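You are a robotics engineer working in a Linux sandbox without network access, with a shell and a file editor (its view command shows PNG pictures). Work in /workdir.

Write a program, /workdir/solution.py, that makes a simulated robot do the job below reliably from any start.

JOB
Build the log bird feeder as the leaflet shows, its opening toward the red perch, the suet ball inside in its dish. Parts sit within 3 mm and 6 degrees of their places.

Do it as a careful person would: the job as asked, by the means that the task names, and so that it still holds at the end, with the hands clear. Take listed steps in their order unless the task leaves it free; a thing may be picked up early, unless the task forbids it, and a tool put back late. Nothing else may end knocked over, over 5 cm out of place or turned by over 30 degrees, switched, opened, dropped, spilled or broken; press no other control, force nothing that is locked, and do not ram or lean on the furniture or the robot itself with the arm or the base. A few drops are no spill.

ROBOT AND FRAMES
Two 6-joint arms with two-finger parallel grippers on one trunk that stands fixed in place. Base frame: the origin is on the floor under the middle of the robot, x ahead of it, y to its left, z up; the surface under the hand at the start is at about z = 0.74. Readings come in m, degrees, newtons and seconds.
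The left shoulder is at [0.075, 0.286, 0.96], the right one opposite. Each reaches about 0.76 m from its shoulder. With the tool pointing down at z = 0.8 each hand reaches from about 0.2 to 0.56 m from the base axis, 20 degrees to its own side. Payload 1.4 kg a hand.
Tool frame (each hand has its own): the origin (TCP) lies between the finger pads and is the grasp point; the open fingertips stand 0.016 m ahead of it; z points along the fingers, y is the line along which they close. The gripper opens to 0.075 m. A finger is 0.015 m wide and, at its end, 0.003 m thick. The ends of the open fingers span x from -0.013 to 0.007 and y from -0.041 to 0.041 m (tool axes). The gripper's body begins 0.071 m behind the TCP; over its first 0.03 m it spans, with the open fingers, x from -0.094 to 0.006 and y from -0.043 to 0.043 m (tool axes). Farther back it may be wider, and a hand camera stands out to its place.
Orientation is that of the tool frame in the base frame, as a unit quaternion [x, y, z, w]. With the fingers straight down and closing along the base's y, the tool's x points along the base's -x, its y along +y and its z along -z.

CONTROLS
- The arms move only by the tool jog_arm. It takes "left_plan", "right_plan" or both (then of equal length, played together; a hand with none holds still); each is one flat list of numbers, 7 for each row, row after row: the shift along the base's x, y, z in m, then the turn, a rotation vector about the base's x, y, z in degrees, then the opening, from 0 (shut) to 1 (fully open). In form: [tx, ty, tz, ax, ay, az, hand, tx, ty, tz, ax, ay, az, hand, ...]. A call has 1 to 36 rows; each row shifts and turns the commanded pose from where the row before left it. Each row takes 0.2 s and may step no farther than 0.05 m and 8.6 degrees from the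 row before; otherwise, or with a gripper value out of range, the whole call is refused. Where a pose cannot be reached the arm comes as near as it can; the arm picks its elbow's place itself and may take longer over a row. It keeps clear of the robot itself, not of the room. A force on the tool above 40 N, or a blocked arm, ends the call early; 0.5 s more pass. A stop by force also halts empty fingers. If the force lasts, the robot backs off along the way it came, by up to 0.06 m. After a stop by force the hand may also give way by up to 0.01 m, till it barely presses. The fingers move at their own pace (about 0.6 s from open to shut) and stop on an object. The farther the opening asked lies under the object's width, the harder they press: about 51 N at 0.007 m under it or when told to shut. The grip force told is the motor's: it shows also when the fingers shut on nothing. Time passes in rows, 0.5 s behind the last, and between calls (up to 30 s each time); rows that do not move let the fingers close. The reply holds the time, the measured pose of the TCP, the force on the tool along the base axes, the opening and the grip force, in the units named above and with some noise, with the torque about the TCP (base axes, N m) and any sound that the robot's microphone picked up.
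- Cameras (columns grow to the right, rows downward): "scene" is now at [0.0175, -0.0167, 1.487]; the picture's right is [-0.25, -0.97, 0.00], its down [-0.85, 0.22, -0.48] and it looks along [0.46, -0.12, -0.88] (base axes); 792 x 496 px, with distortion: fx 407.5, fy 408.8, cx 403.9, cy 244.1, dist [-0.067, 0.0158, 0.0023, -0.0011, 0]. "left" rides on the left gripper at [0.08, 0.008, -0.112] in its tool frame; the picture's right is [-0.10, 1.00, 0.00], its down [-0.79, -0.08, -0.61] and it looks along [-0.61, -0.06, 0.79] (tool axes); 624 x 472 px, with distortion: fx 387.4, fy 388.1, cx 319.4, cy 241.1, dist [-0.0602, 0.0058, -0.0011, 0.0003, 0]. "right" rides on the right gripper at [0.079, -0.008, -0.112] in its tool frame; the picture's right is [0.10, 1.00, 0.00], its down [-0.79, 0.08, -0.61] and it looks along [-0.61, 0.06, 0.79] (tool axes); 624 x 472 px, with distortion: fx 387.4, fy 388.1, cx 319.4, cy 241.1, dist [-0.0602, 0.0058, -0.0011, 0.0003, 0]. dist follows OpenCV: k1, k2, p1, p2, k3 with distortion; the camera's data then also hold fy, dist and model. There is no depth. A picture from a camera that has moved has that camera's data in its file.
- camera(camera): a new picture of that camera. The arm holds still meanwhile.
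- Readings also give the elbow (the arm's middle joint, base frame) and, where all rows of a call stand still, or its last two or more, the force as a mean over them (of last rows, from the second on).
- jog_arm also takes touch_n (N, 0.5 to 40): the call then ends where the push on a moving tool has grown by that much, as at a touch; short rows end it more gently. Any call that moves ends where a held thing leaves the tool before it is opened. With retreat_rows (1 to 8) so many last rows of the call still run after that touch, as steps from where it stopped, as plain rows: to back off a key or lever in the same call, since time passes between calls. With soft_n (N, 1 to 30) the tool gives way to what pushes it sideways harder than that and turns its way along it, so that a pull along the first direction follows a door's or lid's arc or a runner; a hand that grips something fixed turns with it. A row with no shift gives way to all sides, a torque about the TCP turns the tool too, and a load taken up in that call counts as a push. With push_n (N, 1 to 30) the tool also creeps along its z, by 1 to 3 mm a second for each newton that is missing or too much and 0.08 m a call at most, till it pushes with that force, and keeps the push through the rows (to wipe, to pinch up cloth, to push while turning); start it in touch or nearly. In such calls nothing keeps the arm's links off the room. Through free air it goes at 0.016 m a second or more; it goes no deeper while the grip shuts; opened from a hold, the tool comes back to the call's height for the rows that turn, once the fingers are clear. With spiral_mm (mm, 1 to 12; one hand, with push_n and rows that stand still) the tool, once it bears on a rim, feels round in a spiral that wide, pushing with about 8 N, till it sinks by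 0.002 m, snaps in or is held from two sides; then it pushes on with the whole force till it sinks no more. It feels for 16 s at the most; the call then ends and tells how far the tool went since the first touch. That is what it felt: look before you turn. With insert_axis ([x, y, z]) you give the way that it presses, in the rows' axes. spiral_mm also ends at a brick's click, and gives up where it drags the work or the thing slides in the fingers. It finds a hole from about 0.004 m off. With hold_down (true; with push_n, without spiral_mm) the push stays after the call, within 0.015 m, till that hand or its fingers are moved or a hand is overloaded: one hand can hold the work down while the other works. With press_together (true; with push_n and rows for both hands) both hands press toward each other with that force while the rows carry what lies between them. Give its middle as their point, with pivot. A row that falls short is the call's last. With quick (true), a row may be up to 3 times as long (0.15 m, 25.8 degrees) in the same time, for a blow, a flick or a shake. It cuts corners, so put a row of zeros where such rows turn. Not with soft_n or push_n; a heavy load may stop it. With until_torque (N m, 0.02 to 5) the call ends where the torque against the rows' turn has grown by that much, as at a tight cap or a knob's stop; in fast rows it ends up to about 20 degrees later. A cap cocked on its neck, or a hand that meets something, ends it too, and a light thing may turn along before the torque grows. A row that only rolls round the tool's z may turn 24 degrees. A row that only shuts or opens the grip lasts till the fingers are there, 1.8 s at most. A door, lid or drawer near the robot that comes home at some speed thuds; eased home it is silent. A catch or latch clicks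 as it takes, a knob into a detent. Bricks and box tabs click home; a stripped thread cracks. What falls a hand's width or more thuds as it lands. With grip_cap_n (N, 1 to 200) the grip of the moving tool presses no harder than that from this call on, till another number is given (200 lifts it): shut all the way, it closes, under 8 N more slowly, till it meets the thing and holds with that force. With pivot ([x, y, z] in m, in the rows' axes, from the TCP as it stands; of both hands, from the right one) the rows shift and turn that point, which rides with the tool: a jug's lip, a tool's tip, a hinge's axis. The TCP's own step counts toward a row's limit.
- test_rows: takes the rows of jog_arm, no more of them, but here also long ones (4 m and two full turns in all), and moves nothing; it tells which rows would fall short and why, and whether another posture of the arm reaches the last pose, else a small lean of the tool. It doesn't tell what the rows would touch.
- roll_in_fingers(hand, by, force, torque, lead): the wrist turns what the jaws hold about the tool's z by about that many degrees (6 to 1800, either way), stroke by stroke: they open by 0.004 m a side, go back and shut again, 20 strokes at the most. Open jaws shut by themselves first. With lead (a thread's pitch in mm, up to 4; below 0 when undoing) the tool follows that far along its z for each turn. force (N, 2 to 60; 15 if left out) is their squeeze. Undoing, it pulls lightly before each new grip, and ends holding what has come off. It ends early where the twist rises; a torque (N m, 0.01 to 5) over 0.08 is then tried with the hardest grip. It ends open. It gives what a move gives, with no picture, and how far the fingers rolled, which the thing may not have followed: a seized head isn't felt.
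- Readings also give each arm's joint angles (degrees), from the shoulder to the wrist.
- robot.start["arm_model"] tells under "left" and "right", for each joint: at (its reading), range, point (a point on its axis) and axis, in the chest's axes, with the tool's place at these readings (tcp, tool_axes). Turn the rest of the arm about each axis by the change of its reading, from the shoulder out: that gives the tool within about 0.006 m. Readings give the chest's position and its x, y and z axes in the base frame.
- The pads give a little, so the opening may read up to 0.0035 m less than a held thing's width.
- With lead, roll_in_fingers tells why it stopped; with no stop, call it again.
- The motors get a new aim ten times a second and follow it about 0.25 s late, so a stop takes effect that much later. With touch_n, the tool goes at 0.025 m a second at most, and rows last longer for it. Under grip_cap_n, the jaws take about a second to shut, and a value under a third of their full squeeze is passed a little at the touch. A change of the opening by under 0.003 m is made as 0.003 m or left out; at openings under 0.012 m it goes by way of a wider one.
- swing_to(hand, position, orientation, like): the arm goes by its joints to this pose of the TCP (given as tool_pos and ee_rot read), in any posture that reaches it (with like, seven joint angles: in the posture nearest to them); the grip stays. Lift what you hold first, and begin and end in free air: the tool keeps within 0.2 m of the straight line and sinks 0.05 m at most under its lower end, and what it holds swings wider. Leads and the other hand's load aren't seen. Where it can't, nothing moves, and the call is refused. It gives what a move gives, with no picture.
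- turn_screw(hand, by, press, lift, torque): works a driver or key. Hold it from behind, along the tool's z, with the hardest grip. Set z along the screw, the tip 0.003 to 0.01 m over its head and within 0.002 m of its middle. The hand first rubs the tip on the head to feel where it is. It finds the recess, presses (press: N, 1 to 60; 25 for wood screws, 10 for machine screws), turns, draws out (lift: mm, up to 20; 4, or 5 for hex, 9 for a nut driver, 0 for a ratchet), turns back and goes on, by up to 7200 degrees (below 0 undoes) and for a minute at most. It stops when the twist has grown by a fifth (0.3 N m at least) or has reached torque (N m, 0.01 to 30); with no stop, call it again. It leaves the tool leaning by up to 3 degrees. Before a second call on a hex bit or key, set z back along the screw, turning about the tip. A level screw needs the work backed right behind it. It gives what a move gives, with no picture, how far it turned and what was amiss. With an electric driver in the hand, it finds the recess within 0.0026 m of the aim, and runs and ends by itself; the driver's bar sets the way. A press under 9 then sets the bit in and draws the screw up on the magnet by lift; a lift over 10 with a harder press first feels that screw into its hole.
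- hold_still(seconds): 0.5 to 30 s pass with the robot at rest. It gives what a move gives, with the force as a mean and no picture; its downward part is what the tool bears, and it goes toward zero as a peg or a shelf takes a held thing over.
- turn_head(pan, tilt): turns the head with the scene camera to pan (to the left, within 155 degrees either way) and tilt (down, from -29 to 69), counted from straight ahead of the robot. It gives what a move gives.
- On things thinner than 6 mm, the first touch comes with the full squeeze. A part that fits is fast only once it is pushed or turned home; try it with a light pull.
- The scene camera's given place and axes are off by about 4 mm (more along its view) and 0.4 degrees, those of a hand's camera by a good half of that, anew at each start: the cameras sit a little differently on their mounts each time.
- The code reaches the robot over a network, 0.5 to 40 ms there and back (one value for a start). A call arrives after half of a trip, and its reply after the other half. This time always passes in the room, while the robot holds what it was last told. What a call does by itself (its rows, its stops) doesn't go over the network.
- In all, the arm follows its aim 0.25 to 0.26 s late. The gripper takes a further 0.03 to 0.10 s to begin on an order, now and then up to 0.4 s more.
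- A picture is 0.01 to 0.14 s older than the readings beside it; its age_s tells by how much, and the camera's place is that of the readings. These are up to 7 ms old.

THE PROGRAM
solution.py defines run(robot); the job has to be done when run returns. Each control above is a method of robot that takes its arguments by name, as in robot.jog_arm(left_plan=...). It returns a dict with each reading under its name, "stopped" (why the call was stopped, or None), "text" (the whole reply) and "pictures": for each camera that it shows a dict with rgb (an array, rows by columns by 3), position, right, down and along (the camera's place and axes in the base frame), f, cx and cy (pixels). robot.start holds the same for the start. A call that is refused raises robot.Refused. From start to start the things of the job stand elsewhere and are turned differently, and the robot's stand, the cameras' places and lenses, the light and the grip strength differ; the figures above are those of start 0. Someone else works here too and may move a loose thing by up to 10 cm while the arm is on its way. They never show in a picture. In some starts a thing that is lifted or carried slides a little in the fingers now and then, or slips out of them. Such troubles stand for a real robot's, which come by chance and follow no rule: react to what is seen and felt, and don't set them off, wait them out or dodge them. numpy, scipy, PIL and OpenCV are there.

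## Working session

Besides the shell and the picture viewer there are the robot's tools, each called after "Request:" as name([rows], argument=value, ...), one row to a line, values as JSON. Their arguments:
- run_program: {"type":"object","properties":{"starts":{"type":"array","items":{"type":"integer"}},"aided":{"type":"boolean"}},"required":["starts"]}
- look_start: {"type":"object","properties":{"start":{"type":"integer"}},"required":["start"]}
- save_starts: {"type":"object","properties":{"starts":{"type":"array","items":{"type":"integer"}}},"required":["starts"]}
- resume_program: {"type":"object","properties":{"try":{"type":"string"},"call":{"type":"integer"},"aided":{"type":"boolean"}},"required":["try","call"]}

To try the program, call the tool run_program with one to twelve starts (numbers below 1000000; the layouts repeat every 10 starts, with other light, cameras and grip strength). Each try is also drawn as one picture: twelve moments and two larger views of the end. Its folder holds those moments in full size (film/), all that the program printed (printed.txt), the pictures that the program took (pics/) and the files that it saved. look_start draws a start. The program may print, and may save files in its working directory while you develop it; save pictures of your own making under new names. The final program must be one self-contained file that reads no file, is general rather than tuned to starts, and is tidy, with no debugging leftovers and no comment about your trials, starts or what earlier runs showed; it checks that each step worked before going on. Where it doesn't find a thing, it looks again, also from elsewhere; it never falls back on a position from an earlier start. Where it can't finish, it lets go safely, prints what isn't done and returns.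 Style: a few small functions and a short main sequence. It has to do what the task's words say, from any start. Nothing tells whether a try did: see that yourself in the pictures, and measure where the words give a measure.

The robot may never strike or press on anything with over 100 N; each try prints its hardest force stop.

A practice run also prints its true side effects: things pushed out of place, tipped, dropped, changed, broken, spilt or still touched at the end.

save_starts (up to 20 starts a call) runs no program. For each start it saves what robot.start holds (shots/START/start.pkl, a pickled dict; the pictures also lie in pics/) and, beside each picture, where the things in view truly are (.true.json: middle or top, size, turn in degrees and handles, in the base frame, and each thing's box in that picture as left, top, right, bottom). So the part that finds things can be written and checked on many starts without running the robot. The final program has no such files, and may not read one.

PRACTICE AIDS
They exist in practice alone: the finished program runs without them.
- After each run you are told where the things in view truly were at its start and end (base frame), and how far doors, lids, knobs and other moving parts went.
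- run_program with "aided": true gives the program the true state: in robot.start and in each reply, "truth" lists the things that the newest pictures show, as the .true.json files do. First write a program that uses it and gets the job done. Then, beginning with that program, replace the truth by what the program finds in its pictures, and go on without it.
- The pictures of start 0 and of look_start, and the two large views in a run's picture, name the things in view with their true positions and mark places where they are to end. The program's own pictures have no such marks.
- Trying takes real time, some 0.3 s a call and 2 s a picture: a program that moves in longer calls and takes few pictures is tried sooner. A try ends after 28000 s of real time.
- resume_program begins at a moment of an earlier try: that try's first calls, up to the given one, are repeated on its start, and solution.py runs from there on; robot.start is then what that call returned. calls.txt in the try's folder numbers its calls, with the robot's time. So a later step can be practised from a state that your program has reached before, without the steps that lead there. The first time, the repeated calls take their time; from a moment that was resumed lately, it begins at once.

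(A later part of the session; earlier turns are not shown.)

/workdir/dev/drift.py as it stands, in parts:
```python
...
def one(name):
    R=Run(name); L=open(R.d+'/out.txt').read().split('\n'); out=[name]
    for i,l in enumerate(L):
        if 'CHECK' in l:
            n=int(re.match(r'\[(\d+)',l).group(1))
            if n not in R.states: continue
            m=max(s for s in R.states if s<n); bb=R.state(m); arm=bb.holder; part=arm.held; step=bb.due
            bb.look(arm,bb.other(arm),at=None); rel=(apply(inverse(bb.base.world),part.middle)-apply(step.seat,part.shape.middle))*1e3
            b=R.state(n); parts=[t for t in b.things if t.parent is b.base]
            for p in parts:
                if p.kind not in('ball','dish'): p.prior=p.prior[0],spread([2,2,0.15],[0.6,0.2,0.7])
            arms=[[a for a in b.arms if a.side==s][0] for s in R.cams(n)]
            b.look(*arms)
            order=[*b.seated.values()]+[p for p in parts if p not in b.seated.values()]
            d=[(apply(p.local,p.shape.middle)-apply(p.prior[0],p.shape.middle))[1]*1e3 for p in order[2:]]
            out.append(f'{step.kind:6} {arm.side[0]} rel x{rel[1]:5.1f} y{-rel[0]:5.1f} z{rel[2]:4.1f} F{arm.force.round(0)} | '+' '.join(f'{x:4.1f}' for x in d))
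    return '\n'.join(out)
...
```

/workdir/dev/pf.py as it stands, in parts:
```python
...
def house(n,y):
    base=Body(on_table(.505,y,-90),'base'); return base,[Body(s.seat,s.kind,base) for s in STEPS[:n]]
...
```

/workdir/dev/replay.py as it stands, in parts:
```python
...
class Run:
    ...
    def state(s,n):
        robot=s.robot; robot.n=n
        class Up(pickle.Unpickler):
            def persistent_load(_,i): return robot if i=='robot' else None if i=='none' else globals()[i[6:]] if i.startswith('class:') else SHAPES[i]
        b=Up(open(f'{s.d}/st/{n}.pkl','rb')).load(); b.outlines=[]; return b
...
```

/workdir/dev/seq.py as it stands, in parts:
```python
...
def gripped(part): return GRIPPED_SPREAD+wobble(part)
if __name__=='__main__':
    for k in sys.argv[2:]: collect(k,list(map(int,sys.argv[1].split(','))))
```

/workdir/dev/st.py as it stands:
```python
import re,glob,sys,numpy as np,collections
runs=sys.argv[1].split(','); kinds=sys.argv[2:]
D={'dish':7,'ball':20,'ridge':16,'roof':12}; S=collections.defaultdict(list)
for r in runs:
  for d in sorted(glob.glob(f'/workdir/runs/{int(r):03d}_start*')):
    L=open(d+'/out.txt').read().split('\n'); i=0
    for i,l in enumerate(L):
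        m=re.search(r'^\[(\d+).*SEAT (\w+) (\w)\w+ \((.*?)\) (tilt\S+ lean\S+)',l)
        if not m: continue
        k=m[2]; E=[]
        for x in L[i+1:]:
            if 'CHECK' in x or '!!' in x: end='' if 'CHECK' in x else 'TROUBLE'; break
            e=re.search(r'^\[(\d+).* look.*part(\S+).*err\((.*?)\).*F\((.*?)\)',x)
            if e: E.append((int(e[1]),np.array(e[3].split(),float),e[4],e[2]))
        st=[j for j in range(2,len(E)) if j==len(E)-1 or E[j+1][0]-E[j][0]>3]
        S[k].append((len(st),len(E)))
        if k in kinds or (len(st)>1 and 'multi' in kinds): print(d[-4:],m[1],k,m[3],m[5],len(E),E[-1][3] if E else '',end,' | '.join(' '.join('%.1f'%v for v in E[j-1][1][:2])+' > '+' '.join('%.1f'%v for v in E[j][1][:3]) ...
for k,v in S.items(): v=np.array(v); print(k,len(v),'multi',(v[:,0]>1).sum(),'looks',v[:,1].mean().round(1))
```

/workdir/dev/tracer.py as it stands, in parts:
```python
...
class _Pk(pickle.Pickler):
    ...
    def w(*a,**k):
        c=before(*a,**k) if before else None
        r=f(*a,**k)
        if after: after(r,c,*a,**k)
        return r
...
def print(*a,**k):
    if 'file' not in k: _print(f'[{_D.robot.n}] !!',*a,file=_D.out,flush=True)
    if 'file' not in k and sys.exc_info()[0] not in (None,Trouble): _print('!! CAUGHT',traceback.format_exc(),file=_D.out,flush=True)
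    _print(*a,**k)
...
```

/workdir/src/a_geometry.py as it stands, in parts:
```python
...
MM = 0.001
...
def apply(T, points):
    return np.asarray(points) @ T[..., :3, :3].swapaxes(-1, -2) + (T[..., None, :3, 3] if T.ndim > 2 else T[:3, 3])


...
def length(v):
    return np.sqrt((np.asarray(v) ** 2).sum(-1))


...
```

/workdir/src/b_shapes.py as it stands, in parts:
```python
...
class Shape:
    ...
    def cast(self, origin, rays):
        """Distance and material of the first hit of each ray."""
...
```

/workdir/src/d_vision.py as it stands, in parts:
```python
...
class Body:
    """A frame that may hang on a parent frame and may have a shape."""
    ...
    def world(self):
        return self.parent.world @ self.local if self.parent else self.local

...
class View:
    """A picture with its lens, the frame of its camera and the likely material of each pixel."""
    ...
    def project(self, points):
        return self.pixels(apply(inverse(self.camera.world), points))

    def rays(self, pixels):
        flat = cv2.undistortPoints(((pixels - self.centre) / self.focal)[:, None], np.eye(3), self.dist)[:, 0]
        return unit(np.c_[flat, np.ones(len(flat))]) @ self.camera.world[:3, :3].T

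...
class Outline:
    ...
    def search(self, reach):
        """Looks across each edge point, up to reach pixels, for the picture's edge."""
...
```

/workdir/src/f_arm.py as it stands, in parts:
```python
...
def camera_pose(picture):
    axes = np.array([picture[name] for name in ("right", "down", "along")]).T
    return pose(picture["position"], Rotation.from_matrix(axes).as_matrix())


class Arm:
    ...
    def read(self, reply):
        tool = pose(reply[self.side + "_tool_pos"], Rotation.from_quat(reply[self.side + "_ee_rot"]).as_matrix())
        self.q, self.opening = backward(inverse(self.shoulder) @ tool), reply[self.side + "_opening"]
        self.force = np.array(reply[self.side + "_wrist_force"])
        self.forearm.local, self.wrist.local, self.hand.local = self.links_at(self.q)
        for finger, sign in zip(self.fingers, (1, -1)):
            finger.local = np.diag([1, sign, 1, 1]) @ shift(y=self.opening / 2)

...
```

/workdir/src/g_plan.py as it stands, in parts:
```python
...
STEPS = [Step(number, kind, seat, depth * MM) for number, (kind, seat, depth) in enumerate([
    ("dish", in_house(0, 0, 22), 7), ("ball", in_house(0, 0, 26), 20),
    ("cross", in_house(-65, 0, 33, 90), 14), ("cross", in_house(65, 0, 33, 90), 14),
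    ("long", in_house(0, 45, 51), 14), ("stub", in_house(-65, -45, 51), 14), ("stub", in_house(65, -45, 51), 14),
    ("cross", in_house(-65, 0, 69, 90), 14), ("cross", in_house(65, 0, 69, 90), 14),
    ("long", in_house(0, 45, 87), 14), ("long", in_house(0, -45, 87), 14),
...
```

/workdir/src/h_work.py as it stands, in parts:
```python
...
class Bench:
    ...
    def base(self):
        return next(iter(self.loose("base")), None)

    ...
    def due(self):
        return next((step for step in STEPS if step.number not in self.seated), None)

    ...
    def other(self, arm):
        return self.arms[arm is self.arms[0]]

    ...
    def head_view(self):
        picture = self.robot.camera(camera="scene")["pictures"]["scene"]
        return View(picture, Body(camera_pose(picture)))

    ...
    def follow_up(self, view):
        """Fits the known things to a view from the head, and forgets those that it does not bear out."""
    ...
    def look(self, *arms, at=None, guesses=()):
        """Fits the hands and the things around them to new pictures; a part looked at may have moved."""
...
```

```bash
cd /workdir/dev; export OMP_NUM_THREADS=1; nproc; sed -e 's/d=\[(apply(p.local,p.shape.middle)-apply(p.prior\[0\],p.shape.middle))\[1\]\*1e3/d=[-(apply(p.local,p.shape.middle)-apply(p.prior[0],p.shape.middle))[0]*1e3/' drift.py > drifty.py; python drifty.py 27_4001 27_4007 27_4008 27_2000 27_4005 27_4010 | grep -vE "^(dish|ball|stub|cross)"
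```

```text
1
27_4001
long   r rel x  0.4 y  0.4 z 3.6 F[0. 0. 1.] |  0.3  0.2  0.3
long   r rel x -0.9 y  0.4 z 0.5 F[-7. -1.  1.] |  0.2  0.0 -0.0 -0.2  0.1  0.4  0.4  0.3
long   r rel x -1.3 y -0.5 z 0.8 F[2. 1. 0.] |  0.1 -0.1 -0.1 -0.5 -1.2  0.1  0.2 -0.2 -0.2
gable  l rel x  0.8 y  1.0 z 3.9 F[ 0. -1.  2.] | -0.1 -0.1 -0.0 -0.3 -1.1 -0.6  0.0 -0.5 -0.8  0.6
gable  r rel x -0.3 y -0.4 z 2.3 F[0. 0. 1.] |  0.4 -0.3  0.4 -0.1 -0.4  0.2  0.2 -0.0 -0.6  0.4 -0.2
ridge  r rel x -0.6 y -0.5 z 0.1 F[1. 0. 1.] |  0.4 -0.3  0.2 -0.3  0.3  0.2  0.1  0.1 -0.4  0.4 -0.5  0.4
roof   r rel x  1.7 y -1.4 z 2.0 F[-1.  1.  3.] |  0.7  0.3  0.5  0.3 -0.2  0.2  0.5  0.0 -0.3 -0.2 -0.5  0.5 -1.6
roof   r rel x -0.3 y  0.7 z 1.5 F[-0. -1.  2.] |  0.1 -0.1 -0.0 -0.5 -0.6 -0.1 -0.0 -0.3 -0.5 -0.5  0.8  0.2 -1.3  1.2
turret r rel x  0.3 y -0.5 z 0.3 F[ 0. -0.  1.] |  0.2  0.0  0.3 -0.1 -0.0  0.4 -0.0  1.1  0.5  1.1  0.5  1.3  0.8  2.2  0.5
27_4007
long   r rel x  0.6 y -0.6 z 1.8 F[-1. -1.  1.] | -0.2 -0.3 -0.5
long   r rel x -0.3 y -0.7 z 3.7 F[ 5. -1.  1.] | -0.5 -0.1 -0.8 -0.4 -0.2  0.2 -1.0 -0.5
long   r rel x -0.0 y -0.7 z 2.6 F[-1.  1.  2.] | -0.4 -0.1 -0.7 -0.7  0.1  0.1 -1.1 -0.6 -0.7
gable  l rel x  0.3 y  0.9 z 3.5 F[ 1. -2.  2.] | -0.0 -0.2 -0.4 -0.0  0.1  0.2 -1.1 -0.4 -0.8 -0.1
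gable  r rel x  0.1 y -1.0 z 0.4 F[-0. -0.  1.] | -0.3 -0.3 -0.3 -0.3 -0.3  0.1 -0.6 -0.3 -0.7 -0.2 -1.3
ridge  r rel x  0.2 y -0.5 z 2.5 F[ 6.  2. -1.] | -0.0 -0.0 -0.5  0.2  0.5  0.1 -0.7 -0.4 -0.6 -0.2 -1.7 -1.3
roof   r rel x  2.2 y -4.3 z-0.9 F[-1.  0.  1.] | -0.1  0.2 -0.1  0.3  0.4  0.2 -0.6 -0.2 -0.2 -0.3 -0.9 -0.5 -1.5
roof   r rel x -1.5 y  1.1 z 2.2 F[-2. -1.  1.] | -0.4 -0.2 -0.7 -0.5 -0.0 -0.3 -0.5 -0.3 -0.6 -0.3 -0.1 -0.6 -1.6  1.0
turret r rel x -1.1 y  0.8 z 2.6 F[-4. -0.  0.] | -0.0 -0.0 -0.3 -0.1 -0.0  0.1  0.0  0.2 -0.0  0.6  0.6  1.3  0.2  1.4  1.1
27_4008
long   r rel x -0.6 y  0.4 z 3.7 F[-3. -0.  1.] |  0.3  0.6  0.3
long   r rel x -0.2 y  0.6 z 3.4 F[ 7.  1. -0.] | -0.2  0.2 -0.1  0.1  0.6  0.6  0.5  0.5
long   r rel x -0.5 y -1.2 z-0.4 F[3. 2. 5.] | -0.1  0.1 -0.6  0.2 -1.2  0.1 -0.1  0.2 -0.9
gable  l rel x  0.3 y  0.3 z 0.5 F[-0.  0.  3.] | -0.2  0.5 -0.0 -0.4  0.2 -0.1  0.0  0.4 -1.0 -0.1
gable  r rel x  0.2 y -0.2 z 1.8 F[-0.  0.  2.] |  0.0  0.6 -0.1  0.4  0.4  0.2 -0.1  0.3 -0.5 -0.1  0.0
ridge  r rel x  1.2 y -0.3 z 2.5 F[7. 1. 1.] |  0.1  0.3 -0.5  0.4  0.5  0.2 -0.1  0.3 -0.5  0.2  0.2 -0.5
roof   r rel x  0.4 y  0.1 z 1.3 F[-0.  1.  2.] |  0.1  0.7  0.4  0.5  0.5  0.4  0.4  0.6 -0.4  0.1  0.4  0.6 -0.8
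roof   r rel x -0.6 y  1.1 z 2.9 F[-2. -1.  1.] | -0.1  0.5 -0.3 -0.0  0.1  0.0 -0.3  0.5  0.0  0.2  1.7  0.9 -0.9  1.6
turret r rel x -0.5 y  0.1 z 0.6 F[2. 0. 2.] | -0.2  0.5 -0.3 -2.0 -0.0  0.1 -0.0  0.5  0.3  0.6 -0.0  1.6 -0.2  1.6  0.5
27_2000
long   r rel x  0.7 y -0.0 z 3.6 F[-1.  1.  4.] |  0.4 -0.1 -0.1
long   r rel x  1.5 y -2.0 z 4.3 F[-7. -0. -0.] | -0.1 -0.7 -0.8 -0.0 -0.6 -0.2 -0.5  0.0
long   r rel x  0.4 y -0.9 z 2.8 F[-0. -0.  2.] |  0.2 -0.5 -0.7 -0.2  0.3 -0.4 -0.7 -0.1 -0.8
gable  l rel x  0.4 y -1.1 z 5.3 F[-5.  8. -1.] |  0.4 -0.2  0.1 -0.6 -0.3 -0.3 -0.3  0.0 -0.6 -0.2
gable  r rel x -0.1 y -0.4 z 3.3 F[-0.  1.  2.] |  0.3 -0.4 -0.5  0.3 -0.6 -0.2 -0.6 -0.2 -0.8 -0.4 -0.6
ridge  r rel x -0.5 y -0.3 z 1.1 F[6. 2. 0.] |  0.4 -0.3 -0.7  0.3 -0.4 -0.1 -0.6 -0.1 -0.6 -0.4 -0.9 -0.9
roof   r rel x -0.1 y -0.6 z 1.0 F[ 1. -0.  2.] |  0.4  0.0 -0.3  0.4 -0.2 -0.3 -0.5 -0.1 -0.4 -0.5 -0.3 -0.5 -0.3
roof   r rel x  0.0 y -0.6 z 0.5 F[-2. -1.  2.] |  0.4 -0.5 -0.6  0.1 -0.0 -0.4 -0.1 -0.5 -0.6 -0.3 -0.0 -0.6 -0.5 -0.5
turret r rel x -0.0 y -0.7 z 1.8 F[5. 1. 0.] |  0.2 -0.4 -0.8  0.1 -0.0  1.1 -0.0 -0.6 -0.3 -0.1 -0.2 -0.6 -0.6  0.1 -0.6
27_4005
long   r rel x -0.7 y  0.4 z 0.3 F[ 1. -0. -1.] |  0.3  0.3  0.3
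long   r rel x  0.2 y -0.1 z 4.7 F[-0.  0.  0.] |  0.1  0.2  0.4  0.4 -0.1  1.0  0.6  1.7
long   r rel x -0.5 y  0.8 z 1.1 F[-0. -1.  1.] | -0.2 -0.0 -0.1  0.1  0.4  0.7  0.4  1.2  0.9
gable  r rel x -0.4 y  0.2 z 2.4 F[-2.  0.  2.] | -0.1 -0.1  0.0  0.1 -0.7  0.7  0.5  0.8  0.9  0.5
gable  r rel x  0.3 y  0.1 z 1.7 F[ 0. -0.  1.] |  0.1 -0.1  0.3  0.4 -0.2  0.9  0.4  1.3  0.9  0.8  0.5
ridge  r rel x  0.2 y  0.2 z 4.5 F[ 3. -0.  1.] |  0.1  0.0 -0.3  0.3  0.5  1.0  0.8  0.7  0.4  0.9  0.3  1.0
roof   r rel x -0.8 y  0.6 z 1.2 F[ 4. -1.  0.] |  0.0  0.3  0.5  0.2 -0.1  0.7  0.6  1.2  1.0  0.1  0.1  0.7 -0.4
roof   r rel x -0.7 y  0.6 z 2.4 F[-3. -2. -0.] | -0.0  0.2  0.3  0.1  0.1  0.7  0.3  1.3  0.9  0.9  1.1  1.6  0.0  2.2
turret r rel x  0.1 y  0.0 z 0.7 F[-2. -0. -1.] |  0.1 -0.1  0.6 -0.3 -0.0  0.7  0.0  1.4  0.6  0.6  0.4  1.0 -0.0  1.8  0.3
27_4010
long   r rel x -0.1 y -0.6 z 2.7 F[-1. -0.  2.] | -0.2 -0.4 -0.6
long   r rel x -0.8 y -0.7 z 3.7 F[-6.  0.  3.] | -0.1 -0.2 -0.6 -0.4 -0.5 -0.6 -0.3 -1.0
long   r rel x  0.3 y -0.6 z 1.6 F[-4.  1. -0.] |  0.0 -0.4 -0.6 -0.3  0.1 -0.5 -0.5 -1.1 -0.8
gable  l rel x -0.0 y  0.5 z 1.3 F[ 5. -7.  1.] | -0.5 -0.5 -0.7 -0.6 -0.7 -0.3 -0.3 -0.4 -0.6 -0.3
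gable  r rel x -0.0 y -0.8 z 0.4 F[ 6.  1. -0.] | -0.1 -0.1 -0.3 -2.3 -0.7 -0.6 -0.2 -0.5 -0.6 -0.3 -0.9
ridge  r rel x  0.4 y -0.6 z 1.6 F[ 6.  1. -1.] |  0.1 -0.2 -0.3 -0.3 -0.1 -0.3 -0.2 -0.5 -0.3 -0.5 -0.9 -1.1
roof   r rel x  0.2 y -0.4 z 2.1 F[-0.  0.  0.] |  0.3  0.2 -0.1  0.4 -0.5 -0.4 -0.1 -0.3  0.4 -0.5 -0.7 -0.7 -0.8
roof   r rel x -0.6 y -0.2 z 1.0 F[-4. -1.  0.] | -0.0 -0.2 -0.3 -0.4 -0.3  0.1 -0.1 -0.4 -0.5 -0.9  0.0 -0.8 -0.8  0.8
turret r rel x  2.2 y -0.4 z 2.8 F[ 4. -1.  1.] | -0.4  0.0 -0.1 -0.0 -0.0 -0.0 -0.0  0.7  0.3  1.3  0.8  0.6  1.2  2.1 -0.0
```

```bash
cd /workdir/dev; export OMP_NUM_THREADS=1; cat > hd.py <<'EOF'
"""shift of the seated parts between consecutive head pictures (direct image alignment)"""
from replay import *
def gray(v): return cv2.GaussianBlur(np.log(v.rgb+10),(0,0),0.7)
def moves(name,first=9):
    R=Run(name); ns=[x for x in R.states if R.R[x][0]=='camera' and R.R[x][1]['camera']=='scene']; P0=R.R[ns[0]][2]['pictures']['scene']; per={}
    for n in ns:
        p=R.R[n][2]['pictures']['scene']
        if length(np.subtract(p['along'],P0['along']))>.02: continue
        b=R.state(n); per[len(b.seated)]=(b,p)
    out={}
    for k in range(first,17):
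        if k not in per or k+1 not in per: continue
        (b0,p0),(b,p1)=per[k],per[k+1]; v0,v1=(View(p,Body(camera_pose(p))) for p in (p0,p1)); b.follow_up(v1)
        px=np.mgrid[:v1.size[0],:v1.size[1]].T; house=[b.base,*[b.seated[i] for i in sorted(b.seated)]]
        d,_,own=(a.reshape(px.shape[:2]) for a in v1.cast(v1.rays(px.reshape(-1,2).astype(float)),house))
        g0,g1=gray(v0),gray(v1); gy,gx=np.gradient((g0+g1)/2,axis=(0,1)); dt=g1-g0; dt-=cv2.GaussianBlur(dt,(0,0),3); gx=gx-cv2.GaussianBlur(gx,(0,0),3); gy=gy-cv2.GaussianBlur(gy,(0,0),3)
        new=cv2.dilate((own==k+1).astype(np.uint8),np.ones((9,9)))>0
        def flow(ids):
            m=(cv2.dilate(np.isin(own,ids).astype(np.uint8),np.ones((3,3)))>0)&~new; A=np.c_[gx[m].ravel(),gy[m].ravel()]; y=-dt[m].ravel(); w=np.ones(len(y))
            for _ in range(5): s=np.linalg.lstsq(A*w[:,None],y*w,rcond=None)[0]; w=1/np.sqrt(1+((y-A@s)/.03)**2)
            return s
        top=[i+1 for i in range(max(k-2,0),k)]; c=house[top[-1]].middle; J=np.array([(v1.project(c+e)-v1.project(c)) for e in np.eye(3)[:2]*MM]).T
        out[k]=np.linalg.solve(J,flow(top)-flow([0]))
    return out
if __name__=='__main__':
  A=[]
  for name in sys.argv[1:]:
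    o=moves(name); print(name,' | '.join(f'{STEPS[k].kind[:3]} {v[0]:4.1f} {v[1]:4.1f}' for k,v in o.items()),flush=True); A.append([o.get(k,[0,0]) for k in range(9,17)])
  A=np.array(A); print('mean',A.mean(0).T,'\nrms',np.sqrt((A**2).mean(0)).T)
EOF
python hd.py 27_2000 27_400{0,1,2,3,4,5,6,7,8,9} 27_4010;  python hd.py 26_2006 26_300{1,2,3,4,5,7}
```

```text
27_2000 lon  0.8 -0.3 | lon  0.0 -0.1 | gab -0.1  0.0 | gab  0.1 -0.0 | rid  0.1 -0.2 | roo -0.5  0.0 | roo  1.8  0.3 | tur -0.0  0.1
27_4000 lon -0.6  0.0 | lon -0.1  0.1 | gab  0.7 -0.1 | gab  0.2 -0.0 | rid  0.1 -0.2 | roo -0.1  0.0 | roo  1.0  0.4 | tur  0.1  0.5
27_4001 lon -0.3  0.1 | lon -0.5  0.1 | gab  0.1 -0.0 | gab  0.0 -0.0 | rid -0.2  0.0 | roo  0.8 -0.1 | roo  0.7  0.4 | tur  0.1  1.9
27_4002 lon  0.1 -0.3 | lon  0.1  0.1 | gab  0.1 -0.2 | gab -0.1  0.1 | rid  0.0  0.1 | roo -0.4  0.4 | roo  0.1  0.0 | tur -0.2 -0.1
27_4003 lon -0.1  0.0 | lon -0.1  0.0 | gab  0.2 -0.0 | gab  0.0  0.0 | rid  0.1 -0.1 | roo -1.1  0.1 | roo  0.7  0.4 | tur  0.0  0.1
27_4004 lon  1.0 -0.0 | lon -0.2 -0.1 | gab -0.0  0.0 | gab  0.0 -0.1 | rid  0.1  0.0 | roo  0.1 -0.2 | roo  0.4  0.2 | tur  0.0  0.1
27_4005 lon  0.0  0.0 | lon  0.0 -0.0 | gab  0.0  0.1 | gab  0.0 -0.1 | rid  0.0  0.0 | roo -1.1  0.1 | roo  0.9  0.1 | tur  0.1 -0.0
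27_4006 lon -0.2 -0.0 | lon -0.1  0.0 | gab  0.1  0.0 | gab -0.0  0.0 | rid  1.0 -0.2 | roo  0.1  0.0 | roo -0.1  0.2 | tur  0.0  0.0
27_4007 lon -0.1  0.1 | lon  0.0 -0.0 | gab -0.0  0.1 | gab  0.1 -0.0 | rid  0.3 -0.0 | roo -0.1  0.0 | roo  0.1  0.1 | tur -0.4  0.5
27_4008 lon -0.3 -0.1 | lon -0.2 -0.3 | gab  0.4 -0.1 | gab  0.1  0.3 | rid  0.5 -0.1 | roo -0.2  0.2 | roo -0.4  0.2 | tur  0.2  0.2
27_4009 lon  0.0 -0.1 | lon -0.1  0.0 | gab  0.1  0.0 | gab  0.0  0.1 | rid  0.0 -0.0 | roo -0.2  0.1 | roo  1.3 -0.1 | tur  0.0  0.5
27_4010 lon  0.8 -0.3 | lon -0.1 -0.0 | gab  0.0  0.2 | gab -0.0 -0.0 | rid  0.6 -0.1 | roo  0.0 -0.0 | roo  0.7  0.3 | tur  0.0  2.2
mean [[ 0.09 -0.11  0.13  0.02  0.22 -0.24  0.61 -0.01]
 [-0.08 -0.02  0.01  0.02 -0.07  0.04  0.2   0.51]] 
rms [[0.48 0.18 0.24 0.06 0.39 0.54 0.86 0.15]
 [0.17 0.11 0.09 0.11 0.12 0.14 0.25 0.89]]
26_2006 lon  0.4  0.1 | lon  0.0  0.2 | gab  0.2 -0.1 | gab -0.0  0.1 | rid  0.1 -0.2 | roo -0.4  0.1 | roo  1.3  0.8 | tur -0.0  0.1
26_3001 lon -0.7 -0.1 | lon  0.2 -0.0 | gab  0.2  0.0 | gab -0.0 -0.0 | rid  0.1 -0.0 | roo  0.1  0.1 | roo  0.2  0.3 | tur -0.0 -0.0
26_3002 lon  0.3 -0.1 | lon -0.1  0.0 | gab -0.0 -0.0 | gab -0.0  0.0 | rid  0.1 -0.0 | roo  0.3  1.0 | roo  0.2  0.1 | tur  0.0  0.0
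26_3003 lon -0.4  0.0 | lon -0.1  0.1 | gab  0.0 -0.2 | gab -0.0  0.0 | rid  0.0  0.1 | roo -0.1 -0.1 | roo  0.5  0.0 | tur -0.0 -0.0
26_3004 lon  0.5  0.3 | lon  0.0 -0.0 | gab  0.1  0.0 | gab -0.0  0.0 | rid  1.3  0.2 | roo -0.2 -0.1 | roo  0.2  0.1 | tur -0.0  0.1
26_3005 lon -0.0 -0.0 | lon  0.0 -0.1 | gab  0.2 -0.0 | gab  0.0 -0.0 | rid -0.1  0.0 | roo -0.1  0.0 | roo  2.8  0.3 | tur -0.1  0.1
26_3007 lon  0.4 -0.3 | lon -0.4  0.0 | gab  0.2  0.0 | gab -0.0  0.0 | rid -0.0  0.1 | roo -0.5  0.1 | roo  0.5  0.0 | tur -0.2 -0.0
mean [[ 0.08 -0.03  0.12 -0.02  0.22 -0.12  0.81 -0.04]
 [-0.03  0.02 -0.04  0.01  0.02  0.17  0.24  0.02]] 
rms [[0.42 0.15 0.15 0.03 0.48 0.28 1.21 0.07]
 [0.17 0.08 0.08 0.03 0.1  0.39 0.36 0.05]]
```

```bash
cd /workdir/dev; for s in 4001 4010 4000 4009; do echo $s; grep -A12 "SEAT turret" ../runs/027_start$s/out.txt | sed 's/ d([^)]*)//g; s/ look//; s/ [0-9]*s\]/]/; s/ [0-9.]*$//; s/ sup[^ ]*//' | grep -E "SEAT|err" | cut -c1-150; done; for s in 026_start3005 027_start2000 027_start4009 026_start2006; do echo $s; grep -B14 "STEP 16" ../runs/$s/out.txt | head -12| sed 's/ d([^)]*)//g; s/ look//; s/ [0-9]*s\]/]/; s/ [0-9.]*$//; s/ sup[^ ]*//; s/ pinch([^)]*)//' | grep -E "SEAT|err" | cut -c1-150; done
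```

```text
4001
[581] SEAT turret right (513 -208 938) tilt35 lean-0 q(-5 44 67 73 36 -85)
[586]   rl part.84/58,.50/51 pinch(3.6 0.3 -2.7 -0.0 0.1 -0.4) err(-0.3 -1.0 50.4 -2.1 -0.4 0.6) F(-1 -0 1)
[589]   rl part.83/58,.57/49 pinch(3.7 0.3 -2.7 0.0 0.3 -0.4) err(-1.3 1.9 15.6 -0.2 1.2 0.0) F(-0 1 1)
[592]   rl part.83/58,.56/49 pinch(3.6 0.3 -2.8 -0.0 0.2 -0.4) err(-0.3 0.3 16.2 0.1 -0.3 0.1) F(-0 0 2)
[595]   rl part.85/59,.58/49 pinch(3.9 0.3 -3.3 -0.0 0.1 -0.4) err(0.1 0.9 9.9 1.7 -0.3 -0.4) F(3 -4 6)
[598]   rl part.74/60,.58/49 pinch(3.9 0.3 -3.9 -0.1 -0.7 -0.4) err(0.6 1.3 9.6 1.4 -0.6 -0.4) F(-4 -4 8)
[602]   rl part.83/58,.53/48 pinch(3.4 0.3 -2.6 0.0 -0.2 -0.4) err(0.1 1.3 12.9 0.5 0.3 0.1) F(0 0 2)
[605]   rl part.82/58,.56/48 pinch(3.3 0.3 -2.6 0.0 -0.3 -0.4) err(-1.6 0.5 15.9 0.2 -0.1 0.1) F(-1 0 1)
[608]   rl part.85/59,.61/48 pinch(3.9 0.3 -3.0 -0.0 0.2 -0.4) err(0.4 0.7 6.2 0.6 -0.2 0.1) F(0 -0 1)
[611]   rl part.82/59,.58/48 pinch(3.8 0.3 -3.1 -0.0 -0.1 -0.4) err(0.3 -0.6 -1.7 -0.3 0.1 0.1) F(0 -0 1)
[615]   rl part.71/48,.55/55 err(0.1 0.1 0.1 0.4 -0.0 0.0) F(-2 0 -2)
4010
[626] SEAT turret right (511 -209 945) tilt22 lean-0 q(-1 37 70 69 22 -86)
[630]   rl part.65/66,.64/51 pinch(2.6 0.5 -4.2 -0.1 -0.5 -0.3) err(2.4 0.7 46.0 -0.0 -0.5 -0.8) F(-5 -0 -2)
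[633]   rl part.68/60,.65/47 pinch(2.1 0.5 -3.6 -0.1 -0.2 -0.3) err(-0.8 -1.0 13.2 -0.1 0.5 -0.1) F(6 0 0)
[636]   rl part.72/60,.62/47 pinch(2.2 0.5 -3.7 -0.1 -0.2 -0.3) err(0.1 -0.3 9.1 0.3 -0.3 -0.0) F(6 -1 3)
[639]   rl part.75/55,.61/46 pinch(1.8 0.5 -4.6 -0.1 -2.5 -0.3) err(0.6 1.1 8.8 -0.4 -0.9 -0.2) F(-6 -3 6)
[643]   rl part.77/54,.65/49 pinch(1.4 0.5 -3.4 -0.1 -1.8 -0.3) err(-1.1 2.4 16.0 0.9 -0.1 0.1) F(-1 0 0)
[646]   rl part.78/54,.64/48 pinch(1.3 0.5 -3.3 -0.1 -1.9 -0.3) err(-1.3 -0.9 14.4 -0.3 0.3 -0.2) F(-0 0 2)
[649]   rl part.79/54,.63/48 pinch(1.6 0.5 -3.9 -0.1 -2.3 -0.3) err(-0.2 1.9 9.4 1.1 -0.2 -0.3) F(4 -2 7)
[652]   rl part.75/55,.64/47 pinch(1.6 0.5 -4.6 -0.1 -4.4 -0.3) err(0.6 2.1 8.8 0.4 -0.7 -0.3) F(3 -2 11)
[656]   rl part.76/52,.62/47 pinch(0.7 0.5 -3.5 -0.1 -4.6 -0.3) err(-3.6 -2.0 13.2 -0.8 0.3 -0.1) F(6 0 1)
[659]   rl part.77/54,.68/48 pinch(0.9 0.5 -4.0 -0.1 -4.9 -0.3) err(-3.5 -0.9 19.0 -0.4 -0.6 -0.2) F(0 -0 0)
[662]   rl part.74/55,.68/48 pinch(1.4 0.5 -4.4 -0.1 -4.8 -0.3) err(-3.7 0.9 10.5 1.2 -0.2 -0.1) F(-2 -2 7)
[666]   rl part.75/55,.64/48 pinch(1.1 0.5 -4.1 -0.1 -4.7 -0.3) err(1.8 -0.2 12.3 0.4 0.6 -0.1) F(7 -1 1)
4000
[661] SEAT turret right (512 -204 945) tilt23 lean2 q(-1 36 73 66 23 -85)
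[665]   rl part.68/63,.64/50 pinch(3.3 0.3 -4.8 1.1 0.0 0.6) err(0.4 -1.7 39.2 -1.1 0.2 0.3) F(2 -0 -1)
[668]   rl part.64/63,.62/48 pinch(3.4 0.4 -5.3 0.8 -0.0 0.5) err(0.2 1.1 16.1 -0.0 0.0 -0.1) F(6 0 1)
[671]   rl part.64/63,.63/47 pinch(3.6 0.3 -5.6 0.9 -0.0 0.5) err(0.1 -1.1 9.1 -0.3 -0.2 -0.1) F(1 -1 6)
[674]   rl part.65/63,.62/47 pinch(3.8 0.3 -6.1 1.0 -0.6 0.6) err(0.7 -0.7 1.2 0.0 -0.3 -0.1) F(1 -1 2)
[678]   rl part.73/48,.63/54 err(0.9 -0.4 -0.1 0.2 0.0 0.3) F(-6 1 -1)
4009
[602] SEAT turret right (508 -141 944) tilt17 lean-0 q(8 37 69 67 18 -100)
[606]   rl part.65/62,.64/48 pinch(1.8 0.5 -6.6 0.1 -1.5 -0.1) err(4.1 -2.6 49.9 0.2 -0.4 0.4) F(-3 0 -1)
[609]   rl part.63/62,.61/45 pinch(1.9 0.5 -6.8 0.0 -1.3 -0.1) err(0.1 -0.3 14.2 -0.3 0.9 -0.1) F(7 0 0)
[612]   rl part.66/62,.60/44 pinch(1.8 0.5 -6.7 0.1 -1.4 -0.1) err(0.0 0.3 8.8 0.3 -0.3 -0.2) F(7 -0 3)
[615]   rl part.62/61,.62/43 pinch(1.4 0.5 -7.2 0.1 -3.6 -0.1) err(-0.5 0.9 3.7 -1.1 -0.6 0.1) F(-1 -0 1)
[619]   rl part.76/49,.59/53 err(-0.3 0.7 -0.1 0.1 -0.0 -0.1) F(-7 0 -1)
026_start3005
[531]   r part.58/141 err(0.0 -0.0 -1.9 0.4 -0.0 -0.5) F(1 -1 -2)
[531] SEAT roof right (444 -227 895) tilt29 lean26 q(13 5 123 29 -18 -101)
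[535]   rl part.60/142,.56/101 err(-0.1 -4.3 39.5 -1.4 0.2 0.7) F(3 1 -1)
[538]   rl part.64/142,.54/96 err(3.7 -3.1 10.4 -1.0 -1.0 -0.3) F(-0 -0 2)
[541]   rl part.65/141,.54/97 err(-2.3 1.5 14.5 0.1 0.5 0.1) F(-1 -1 1)
[544]   rl part.65/142,.54/96 err(0.2 -0.2 13.6 0.0 -0.0 0.1) F(-0 1 1)
[547]   rl part.63/145,.56/94 err(-0.3 1.1 6.0 0.8 0.0 0.1) F(-7 1 11)
[551]   rl part.65/141,.58/97 err(0.4 -1.4 12.3 0.2 -0.2 0.5) F(-1 -0 0)
[554]   rl part.61/141,.60/95 err(0.4 0.5 13.6 -0.1 0.1 -0.2) F(-1 0 1)
[557]   rl part.64/134,.60/90 err(-0.4 1.3 0.2 0.4 -0.2 -0.4) F(-0 -0 2)
[561]   rl part.70/144,.62/142 err(-2.0 1.2 -0.5 -0.6 0.2 -0.8) F(1 -0 -2)
027_start2000
[630]   r part.52/151 err(3.0 -0.2 2.9 0.0 -0.4 -0.2) F(6 -6 -2)
[630] SEAT roof right (435 -263 891) tilt37 lean-27 q(1 2 130 17 26 93)
[634]   rl part.24/149,.55/159 err(5.8 -6.1 39.9 -0.3 -1.3 -0.3) F(-0 0 0)
[637]   rl part.28/150,.52/157 err(-0.3 -5.0 12.1 -0.8 0.1 0.1) F(0 -0 1)
[640]   rl part.28/149,.53/157 err(-1.1 0.2 15.4 0.2 0.4 0.2) F(0 1 2)
[643]   rl part.28/150,.51/157 err(2.0 -0.9 12.8 0.1 -0.7 -0.0) F(-1 0 1)
[646]   rl part.28/151,.54/158 err(-0.9 -1.3 15.8 -0.2 0.4 -0.1) F(0 0 1)
[649]   rl part.29/150,.54/155 err(1.0 -0.1 4.6 0.1 -0.2 0.3) F(-2 -0 -0)
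[652]   rl part.31/145,.54/145 err(0.6 0.3 -1.6 0.2 -0.2 0.5) F(-2 -1 2)
[656]   rl part.53/177,.50/160 err(0.2 -0.0 0.0 -0.1 0.1 0.4) F(2 0 -1)
027_start4009
[568]   r part.02/127 err(-0.9 0.0 -1.2 -0.0 -0.1 -0.0) F(0 0 -2)
[568] SEAT roof right (434 -176 894) tilt58 lean-27 q(2 6 131 8 52 84)
[572]   rl part.25/125,.49/146 err(1.1 1.3 45.2 -0.7 -1.2 -1.1) F(-1 -0 1)
[575]   rl part.31/127,.54/150 err(3.3 -2.6 11.2 -0.7 -0.4 -0.2) F(-0 0 1)
[578]   rl part.30/127,.53/151 err(0.4 -1.3 14.4 0.2 -0.0 0.1) F(-1 0 1)
[581]   rl part.32/127,.53/150 err(-0.2 1.6 5.5 0.7 0.1 0.1) F(-3 0 -1)
[584]   rl part.31/121,.52/143 err(-0.3 2.0 1.4 0.7 0.1 0.1) F(-4 1 0)
[588]   rl part.29/130,.51/159 err(-0.6 0.4 -0.0 -0.1 0.1 0.4) F(1 0 -3)
026_start2006
[505]   r part.72/158 err(-27.3 0.4 -44.5 0.7 0.1 -0.7) F(-4 4 2)
[507]   r part.55/179 err(-1.3 0.7 -1.1 -0.6 0.5 -0.1) F(-1 0 1)
[511]   r part.61/160 err(-1.4 -0.3 2.5 -0.2 -0.4 0.0) F(1 -1 -2)
[511] SEAT roof right (440 -287 892) tilt41 lean-26 q(-10 8 123 29 40 103)
[515]   rl part.36/160,.50/138 err(5.9 -6.0 38.4 -1.5 -1.0 -0.7) F(-1 -1 0)
[518]   rl part.33/158,.55/145 err(-0.4 -5.9 10.3 -0.8 0.4 -0.0) F(-4 -1 7)
[521]   rl part.40/160,.59/144 err(0.6 -0.5 12.7 -0.4 -0.2 -0.2) F(-0 -0 1)
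[524]   rl part.33/152,.56/141 err(-1.4 0.7 -0.3 0.2 0.4 0.4) F(-1 -0 1)
[528]   rl part.44/159,.53/155 err(-0.3 -0.0 -0.2 -0.1 0.1 -0.0) F(-0 0 -2)
```

```bash
cd /workdir/dev; export OMP_NUM_THREADS=1; cat > tb.py <<'EOF'
"""per look during SEAT: held part's offset from its seat in world axes (re-fitted with the current sources)"""
from replay import *
import re
def seqs(name,kind,which=-1):
    R=Run(name); L=open(R.d+'/out.txt').read().split('\n')
    i=[i for i,l in enumerate(L) if f'SEAT {kind}' in l][which]; ns=[]
    for x in L[i+1:]:
        if 'CHECK' in x or '!!' in x: break
        if ' look' in x: ns.append(max(s for s in R.states if s<int(re.match(r'\[(\d+)',x)[1])))
    return R,ns,re.search(r'tilt\S+',L[i])[0]
if __name__=='__main__':
  for name in sys.argv[2:]:
    R,ns,t=seqs(name,sys.argv[1]); out=[]
    for n in ns[1:]:
        b=R.state(n); arm=b.holder; p=arm.held; b.look(arm,b.other(arm),at=p)
        d=(p.world-b.base.world@b.due.seat)[:3,3]*1e3; r=b.seated[13]; peg=(apply(r.world,[0,0,.04])-apply(b.base.world@STEPS[13].seat,[0,0,.04]))*1e3
        out.append(' '.join(f'{x:.1f}' for x in d)+(f' F{arm.force[1]:.0f},{arm.force[2]:.0f}' if arm.force[2]>4 else ''))
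    print(name,t,f'y{arm.hand.world[:2,1].round(1)} peg{peg[:2].round(1)}',' | '.join(out[-9:]),flush=True)
EOF
python tb.py turret 27_2000 27_400{0,1,2,3,4,5,6,7,8,9} 27_4010 26_2006 26_300{1,2,3,4,5,7}
```

```text
27_2000 tilt17 y[1. 0.] peg[ 0.3 -0.4] -1.7 2.1 17.8 | -1.1 -0.1 18.5 | 0.6 -0.8 7.6 | -0.0 -0.9 1.8
27_4000 tilt23 y[ 1. -0.] peg[0.2 0.6] -1.2 0.3 18.1 | 1.1 0.1 11.1 F-1,6 | 0.7 0.7 3.2
27_4001 tilt35 y[ 1. -0.] peg[0.5 0.2] -1.3 1.9 17.6 | -0.3 0.3 18.2 | 0.1 0.9 11.9 F-4,6 | 0.6 1.3 11.6 F-4,8 | 0.1 1.3 14.9 | -1.6 0.5 17.9 | 0.4 0.8 8.2 | 0.3 -0.6 0.3
27_4002 tilt28 y[-1. -0.] peg[-0.5 -0.1] -1.7 1.3 15.1 | 0.6 -0.1 19.5 | -0.2 1.2 6.1 | -0.8 0.2 -1.2
27_4003 tilt31 y[1. 0.] peg[0.4 0. ] -0.3 -0.4 16.6 | 0.9 -0.6 11.6 | 0.8 -0.8 4.3
27_4004 tilt19 y[-0.  1.] peg[0.2 0.3] 0.5 -3.5 18.4 | 0.3 0.6 16.6 | -0.1 0.1 8.9 | 0.3 1.0 3.8
27_4005 tilt13 y[-0.  1.] peg[0.4 0.3] -0.9 0.6 17.0 | 0.7 0.3 7.6 | 0.3 -0.1 0.7
27_4006 tilt37 y[-0.  1.] peg[-0.6  0.1] 0.7 0.5 18.4 | 0.3 0.4 7.8 | -0.9 0.5 0.4
27_4007 tilt28 y[1. 0.] peg[-0.2  0.7] -0.5 -0.4 16.8 | 0.2 -0.0 11.3 | -0.9 1.2 2.6
27_4008 tilt27 y[ 1. -0.] peg[0.3 0.7] 1.1 -1.8 16.5 | -2.7 -0.0 16.2 | -0.2 -0.5 17.6 | -0.6 1.3 10.6 F-2,6 | -0.4 -0.1 0.6
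27_4009 tilt17 y[1. 0.] peg[-0.1  0.5] 0.1 -0.3 16.2 | -0.0 0.3 10.8 | -0.5 0.9 5.7
27_4010 tilt22 y[ 1. -0.] peg[1.4 0. ] -1.3 -0.8 16.4 | -0.2 1.9 11.4 F-2,7 | 0.6 2.1 10.8 F-2,11 | -3.6 -2.0 15.2 | -3.5 -0.8 21.0 | -3.7 0.9 12.5 F-2,7 | 1.8 -0.2 14.3 | 1.8 -0.7 7.4 | 2.4 -0.6 2.8
26_2006 tilt36 y[-0.  1.] peg[0.2 0.4] 0.2 0.6 18.0 | -0.3 0.4 1.5
26_3001 tilt16 y[0. 1.] peg[ 0.5 -0.3] -0.6 2.3 15.7 | -0.9 1.0 16.4 | -0.8 0.2 16.6 | 1.2 0.1 18.2 | 1.2 0.1 1.0
26_3002 tilt45 y[-1. -0.] peg[-0.2  0.3] 1.6 -2.0 18.2 | 0.5 0.2 19.1 | -0.7 0.9 1.4
26_3003 tilt14 y[0. 1.] peg[0.9 0.6] 4.0 -1.1 16.3 | -0.9 -0.9 16.1 | -0.1 -0.1 18.1 | 1.0 0.6 0.3
26_3004 tilt18 y[-0.  1.] peg[0.9 0.3] -1.6 -2.8 18.4 | 0.9 -0.1 16.3 | 0.7 0.8 1.7
26_3005 tilt36 y[0. 1.] peg[0.2 0.3] -0.8 -2.4 17.4 | 0.8 -0.7 17.5 | 0.6 1.0 2.4
26_3007 tilt12 y[-0.  1.] peg[ 0.3 -0.2] 0.9 2.3 17.5 | 1.1 -0.6 16.4 | 0.6 -0.3 1.9
```

```bash
cd /workdir/dev; export OMP_NUM_THREADS=1; python st.py 27 dish multi; for s in 2000 4000 4001 4004 4010; do echo "== $s"; grep -B2 -A3 -E "not where|cannot get" ../runs/027_start$s/out.txt | grep -v seats | sed 's/ d([^)]*)//g; s/ look//; s/ [0-9]*s\]/]/; s/ [0-9.]*$//; s/np.float64//g' | grep -v STEP | cut -c1-140; done
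```

```text
2000 59 dish r tilt4 lean0 3 .45/157,.68/28  -0.1 -0.3 > 1.5 1.2 -1.7
4000 63 dish r tilt4 lean1 4 .52/134,.73/23  0.6 -0.3 > -0.6 -0.7 -0.7
4001 54 dish r tilt3 lean-1 6 .46/140,.51/18  0.1 -1.0 > -2.1 0.4 -0.5
4001 581 turret r tilt35 lean-0 9 .82/59,.58/48  0.1 0.9 > 0.6 1.3 9.6 | 0.4 0.7 > 0.3 -0.6 -1.7
4002 40 dish l tilt21 lean-0 3 .59/115,.53/24  -0.6 0.8 > -0.2 1.4 -1.0
4003 39 dish r tilt24 lean0 4 .52/112,.57/23  0.0 -0.5 > -0.4 -0.4 1.1
4004 70 dish r tilt2 lean-0 7 .45/149,.54/32  0.2 -0.4 > 0.6 4.4 3.3 | -0.1 -0.4 > 1.1 3.0 1.8
4005 37 dish r tilt4 lean1 4 .47/129,.53/21  -1.1 -1.3 > -1.4 -1.3 -1.4
4005 535 roof r tilt77 lean63 8 .58/56,.52/66  0.4 0.7 > -1.2 2.6 10.2 | -0.4 0.8 > 0.6 1.3 -1.2
4006 54 dish r tilt5 lean0 3 .44/155,.68/26  0.5 -0.5 > 0.9 -1.4 -2.1
4007 68 dish r tilt1 lean-0 4 .44/129,.55/19  -1.0 0.9 > -1.8 -0.5 -2.0
4008 64 dish r tilt3 lean0 5 .51/138,.45/24  0.8 -0.1 > 0.4 -0.5 0.1
4009 74 dish r tilt1 lean1 4 .53/130,.69/25  0.7 -0.3 > -0.3 -0.7 -0.7
4010 78 dish r tilt2 lean0 4 .46/147,.70/25  1.1 -0.7 > 0.2 -0.7 -0.4
4010 626 turret r tilt22 lean-0 14 .79/55,.67/45  0.1 -0.3 > 0.6 1.1 8.8 | -0.2 1.9 > 0.6 2.1 8.8 | -3.5 -0.9 > -3.7 0.9 10.5
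dish 12 multi 1 looks 4.2
ball 12 multi 0 looks 3.8
cross 49 multi 0 looks 3.9
long 37 multi 0 looks 4.4
stub 24 multi 0 looks 4.0
gable 24 multi 0 looks 4.2
ridge 13 multi 0 looks 3.7
roof 24 multi 1 looks 5.7
turret 12 multi 2 looks 5.7
== 2000
[211]   REFIT long (-3.6 -9.0 -0.0 -0.0 0.0 -3.6)
[211]   r sup.48 part.00/99 err(-4.0 7.2 -50.6 -0.5 0.2 -3.8) F(-2 1 2)
[211] !! Trouble: the long is not where it was
[215] survey True 19 gone [] new [('long', '(590 -427 740)', (1.0))]
[217]   r sup.68 part.00/0 err(-98.7 16.6 -124.8 9.5 -14.3 58.7) F(-3 0 2)
--
[659] PICK turret right (725 -538 773) tilt61 lean0 c2.7 at(-0 -5 29) w28 o54 mis0 q(-12 88 21 14 -38 -20)
[660]   ROBOT jog_arm {'right hand out of reach, approached as far as the arm can': 'row 24 (row 24: the arm is stretched; short by 0.02 m a
[660] !! Trouble: the right arm cannot get there
[664] survey True 19 gone [] new []
--
[672]   REFIT turret (0.5 -4.0 -0.0 -0.0 -0.0 1.3)
[672]   r sup.26 part.26/136 err(-35.8 -9.5 -23.4 0.9 -0.1 0.6) F(-2 1 2)
[672] !! Trouble: the turret is not where it was
[676] survey True 19 gone [] new [('turret', '(732 -547 740)', (1.0))]
[678]   r sup.00 part.00/0 err(-55.9 -8.1 -130.7 -7.7 13.9 -5.9) F(-8 3 -0)
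--
[685]   r sup.43 part.43/122 err(-42.0 -13.0 -26.3 -0.3 -0.0 0.3) F(-1 0 3)
[687]   r sup.55 part.55/138 err(-26.5 -5.3 -31.4 -0.1 0.4 -0.6) F(-0 1 2)
[687] !! Trouble: the turret is not where it was
[691] survey True 19 gone [] new [('turret', '(731 -547 740)', (1.0))]
[693]   r sup.26 part.00/0 err(-47.5 -11.9 -129.0 -9.2 13.1 -6.0) F(-9 1 -0)
== 4000
[31]   REFIT dish (-49.6 -11.7 0.0 -0.0 0.0 1.4)
[31]   r sup.63 part.65/82 err(-62.3 36.0 -11.3 0.4 0.5 3.8) F(-9 -3 1)
[31] !! Trouble: the dish is not where it was
[35] survey True 19 gone [] new [('dish', '(635 -150 740)', (1.0))]
[37]   r sup.64 part.00/0 err(-41.3 57.7 -117.3 25.7 9.9 47.1) F(-7 -3 -2)
[39]   r sup.73 part.00/0 err(-20.6 -8.7 -129.8 -4.1 9.2 -9.2) F(-3 -1 -0)
== 4001
[143]   REFIT cross (51.8 -16.4 -0.0 -0.0 -0.0 0.3)
[143]   r sup.56 part.77/84 err(32.0 18.6 -60.3 -0.2 -0.2 0.1) F(-1 1 2)
[143] !! Trouble: the cross is not where it was
[147] survey True 19 gone [] new [('cross', '(527 -65 740)', (1.0))]
[149]   r sup.62 part.00/0 err(-17.8 23.7 -141.2 0.5 8.2 6.1) F(-7 -4 -2)
== 4004
[218]   REFIT stub (-47.3 43.9 -0.0 -0.0 -0.0 8.8)
[218]   r sup.58 part.69/86 err(-55.4 42.7 -44.9 0.2 0.1 8.5) F(-0 -1 2)
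[218] !! Trouble: the stub is not where it was
[222] survey True 19 gone [] new [('stub', '(430 -564 740)', (1.0))]
[224]   r sup.48 part.00/0 err(-23.3 38.6 -134.3 8.6 -1.3 91.3) F(-6 3 -1)
== 4010
[98] PICK ball right (639 -426 769) tilt25 lean-0 c0.7 at(-0 -1 22) w40 o60 mis0 q(-12 69 45 37 0 8)
[100]   r sup.48 part.00/49 err(-15.5 8.3 -41.8 -0.5 -0.1 -0.5) F(6 -1 0)
[100] !! Trouble: the ball is not where it was
[104] survey True 19 gone [] new [('ball', '(707 -467 740)', (1.0))]
[106]   r sup.51 part.00/0 err(-56.3 18.1 -89.2 18.9 -16.8 27.9) F(-8 1 -0)
```

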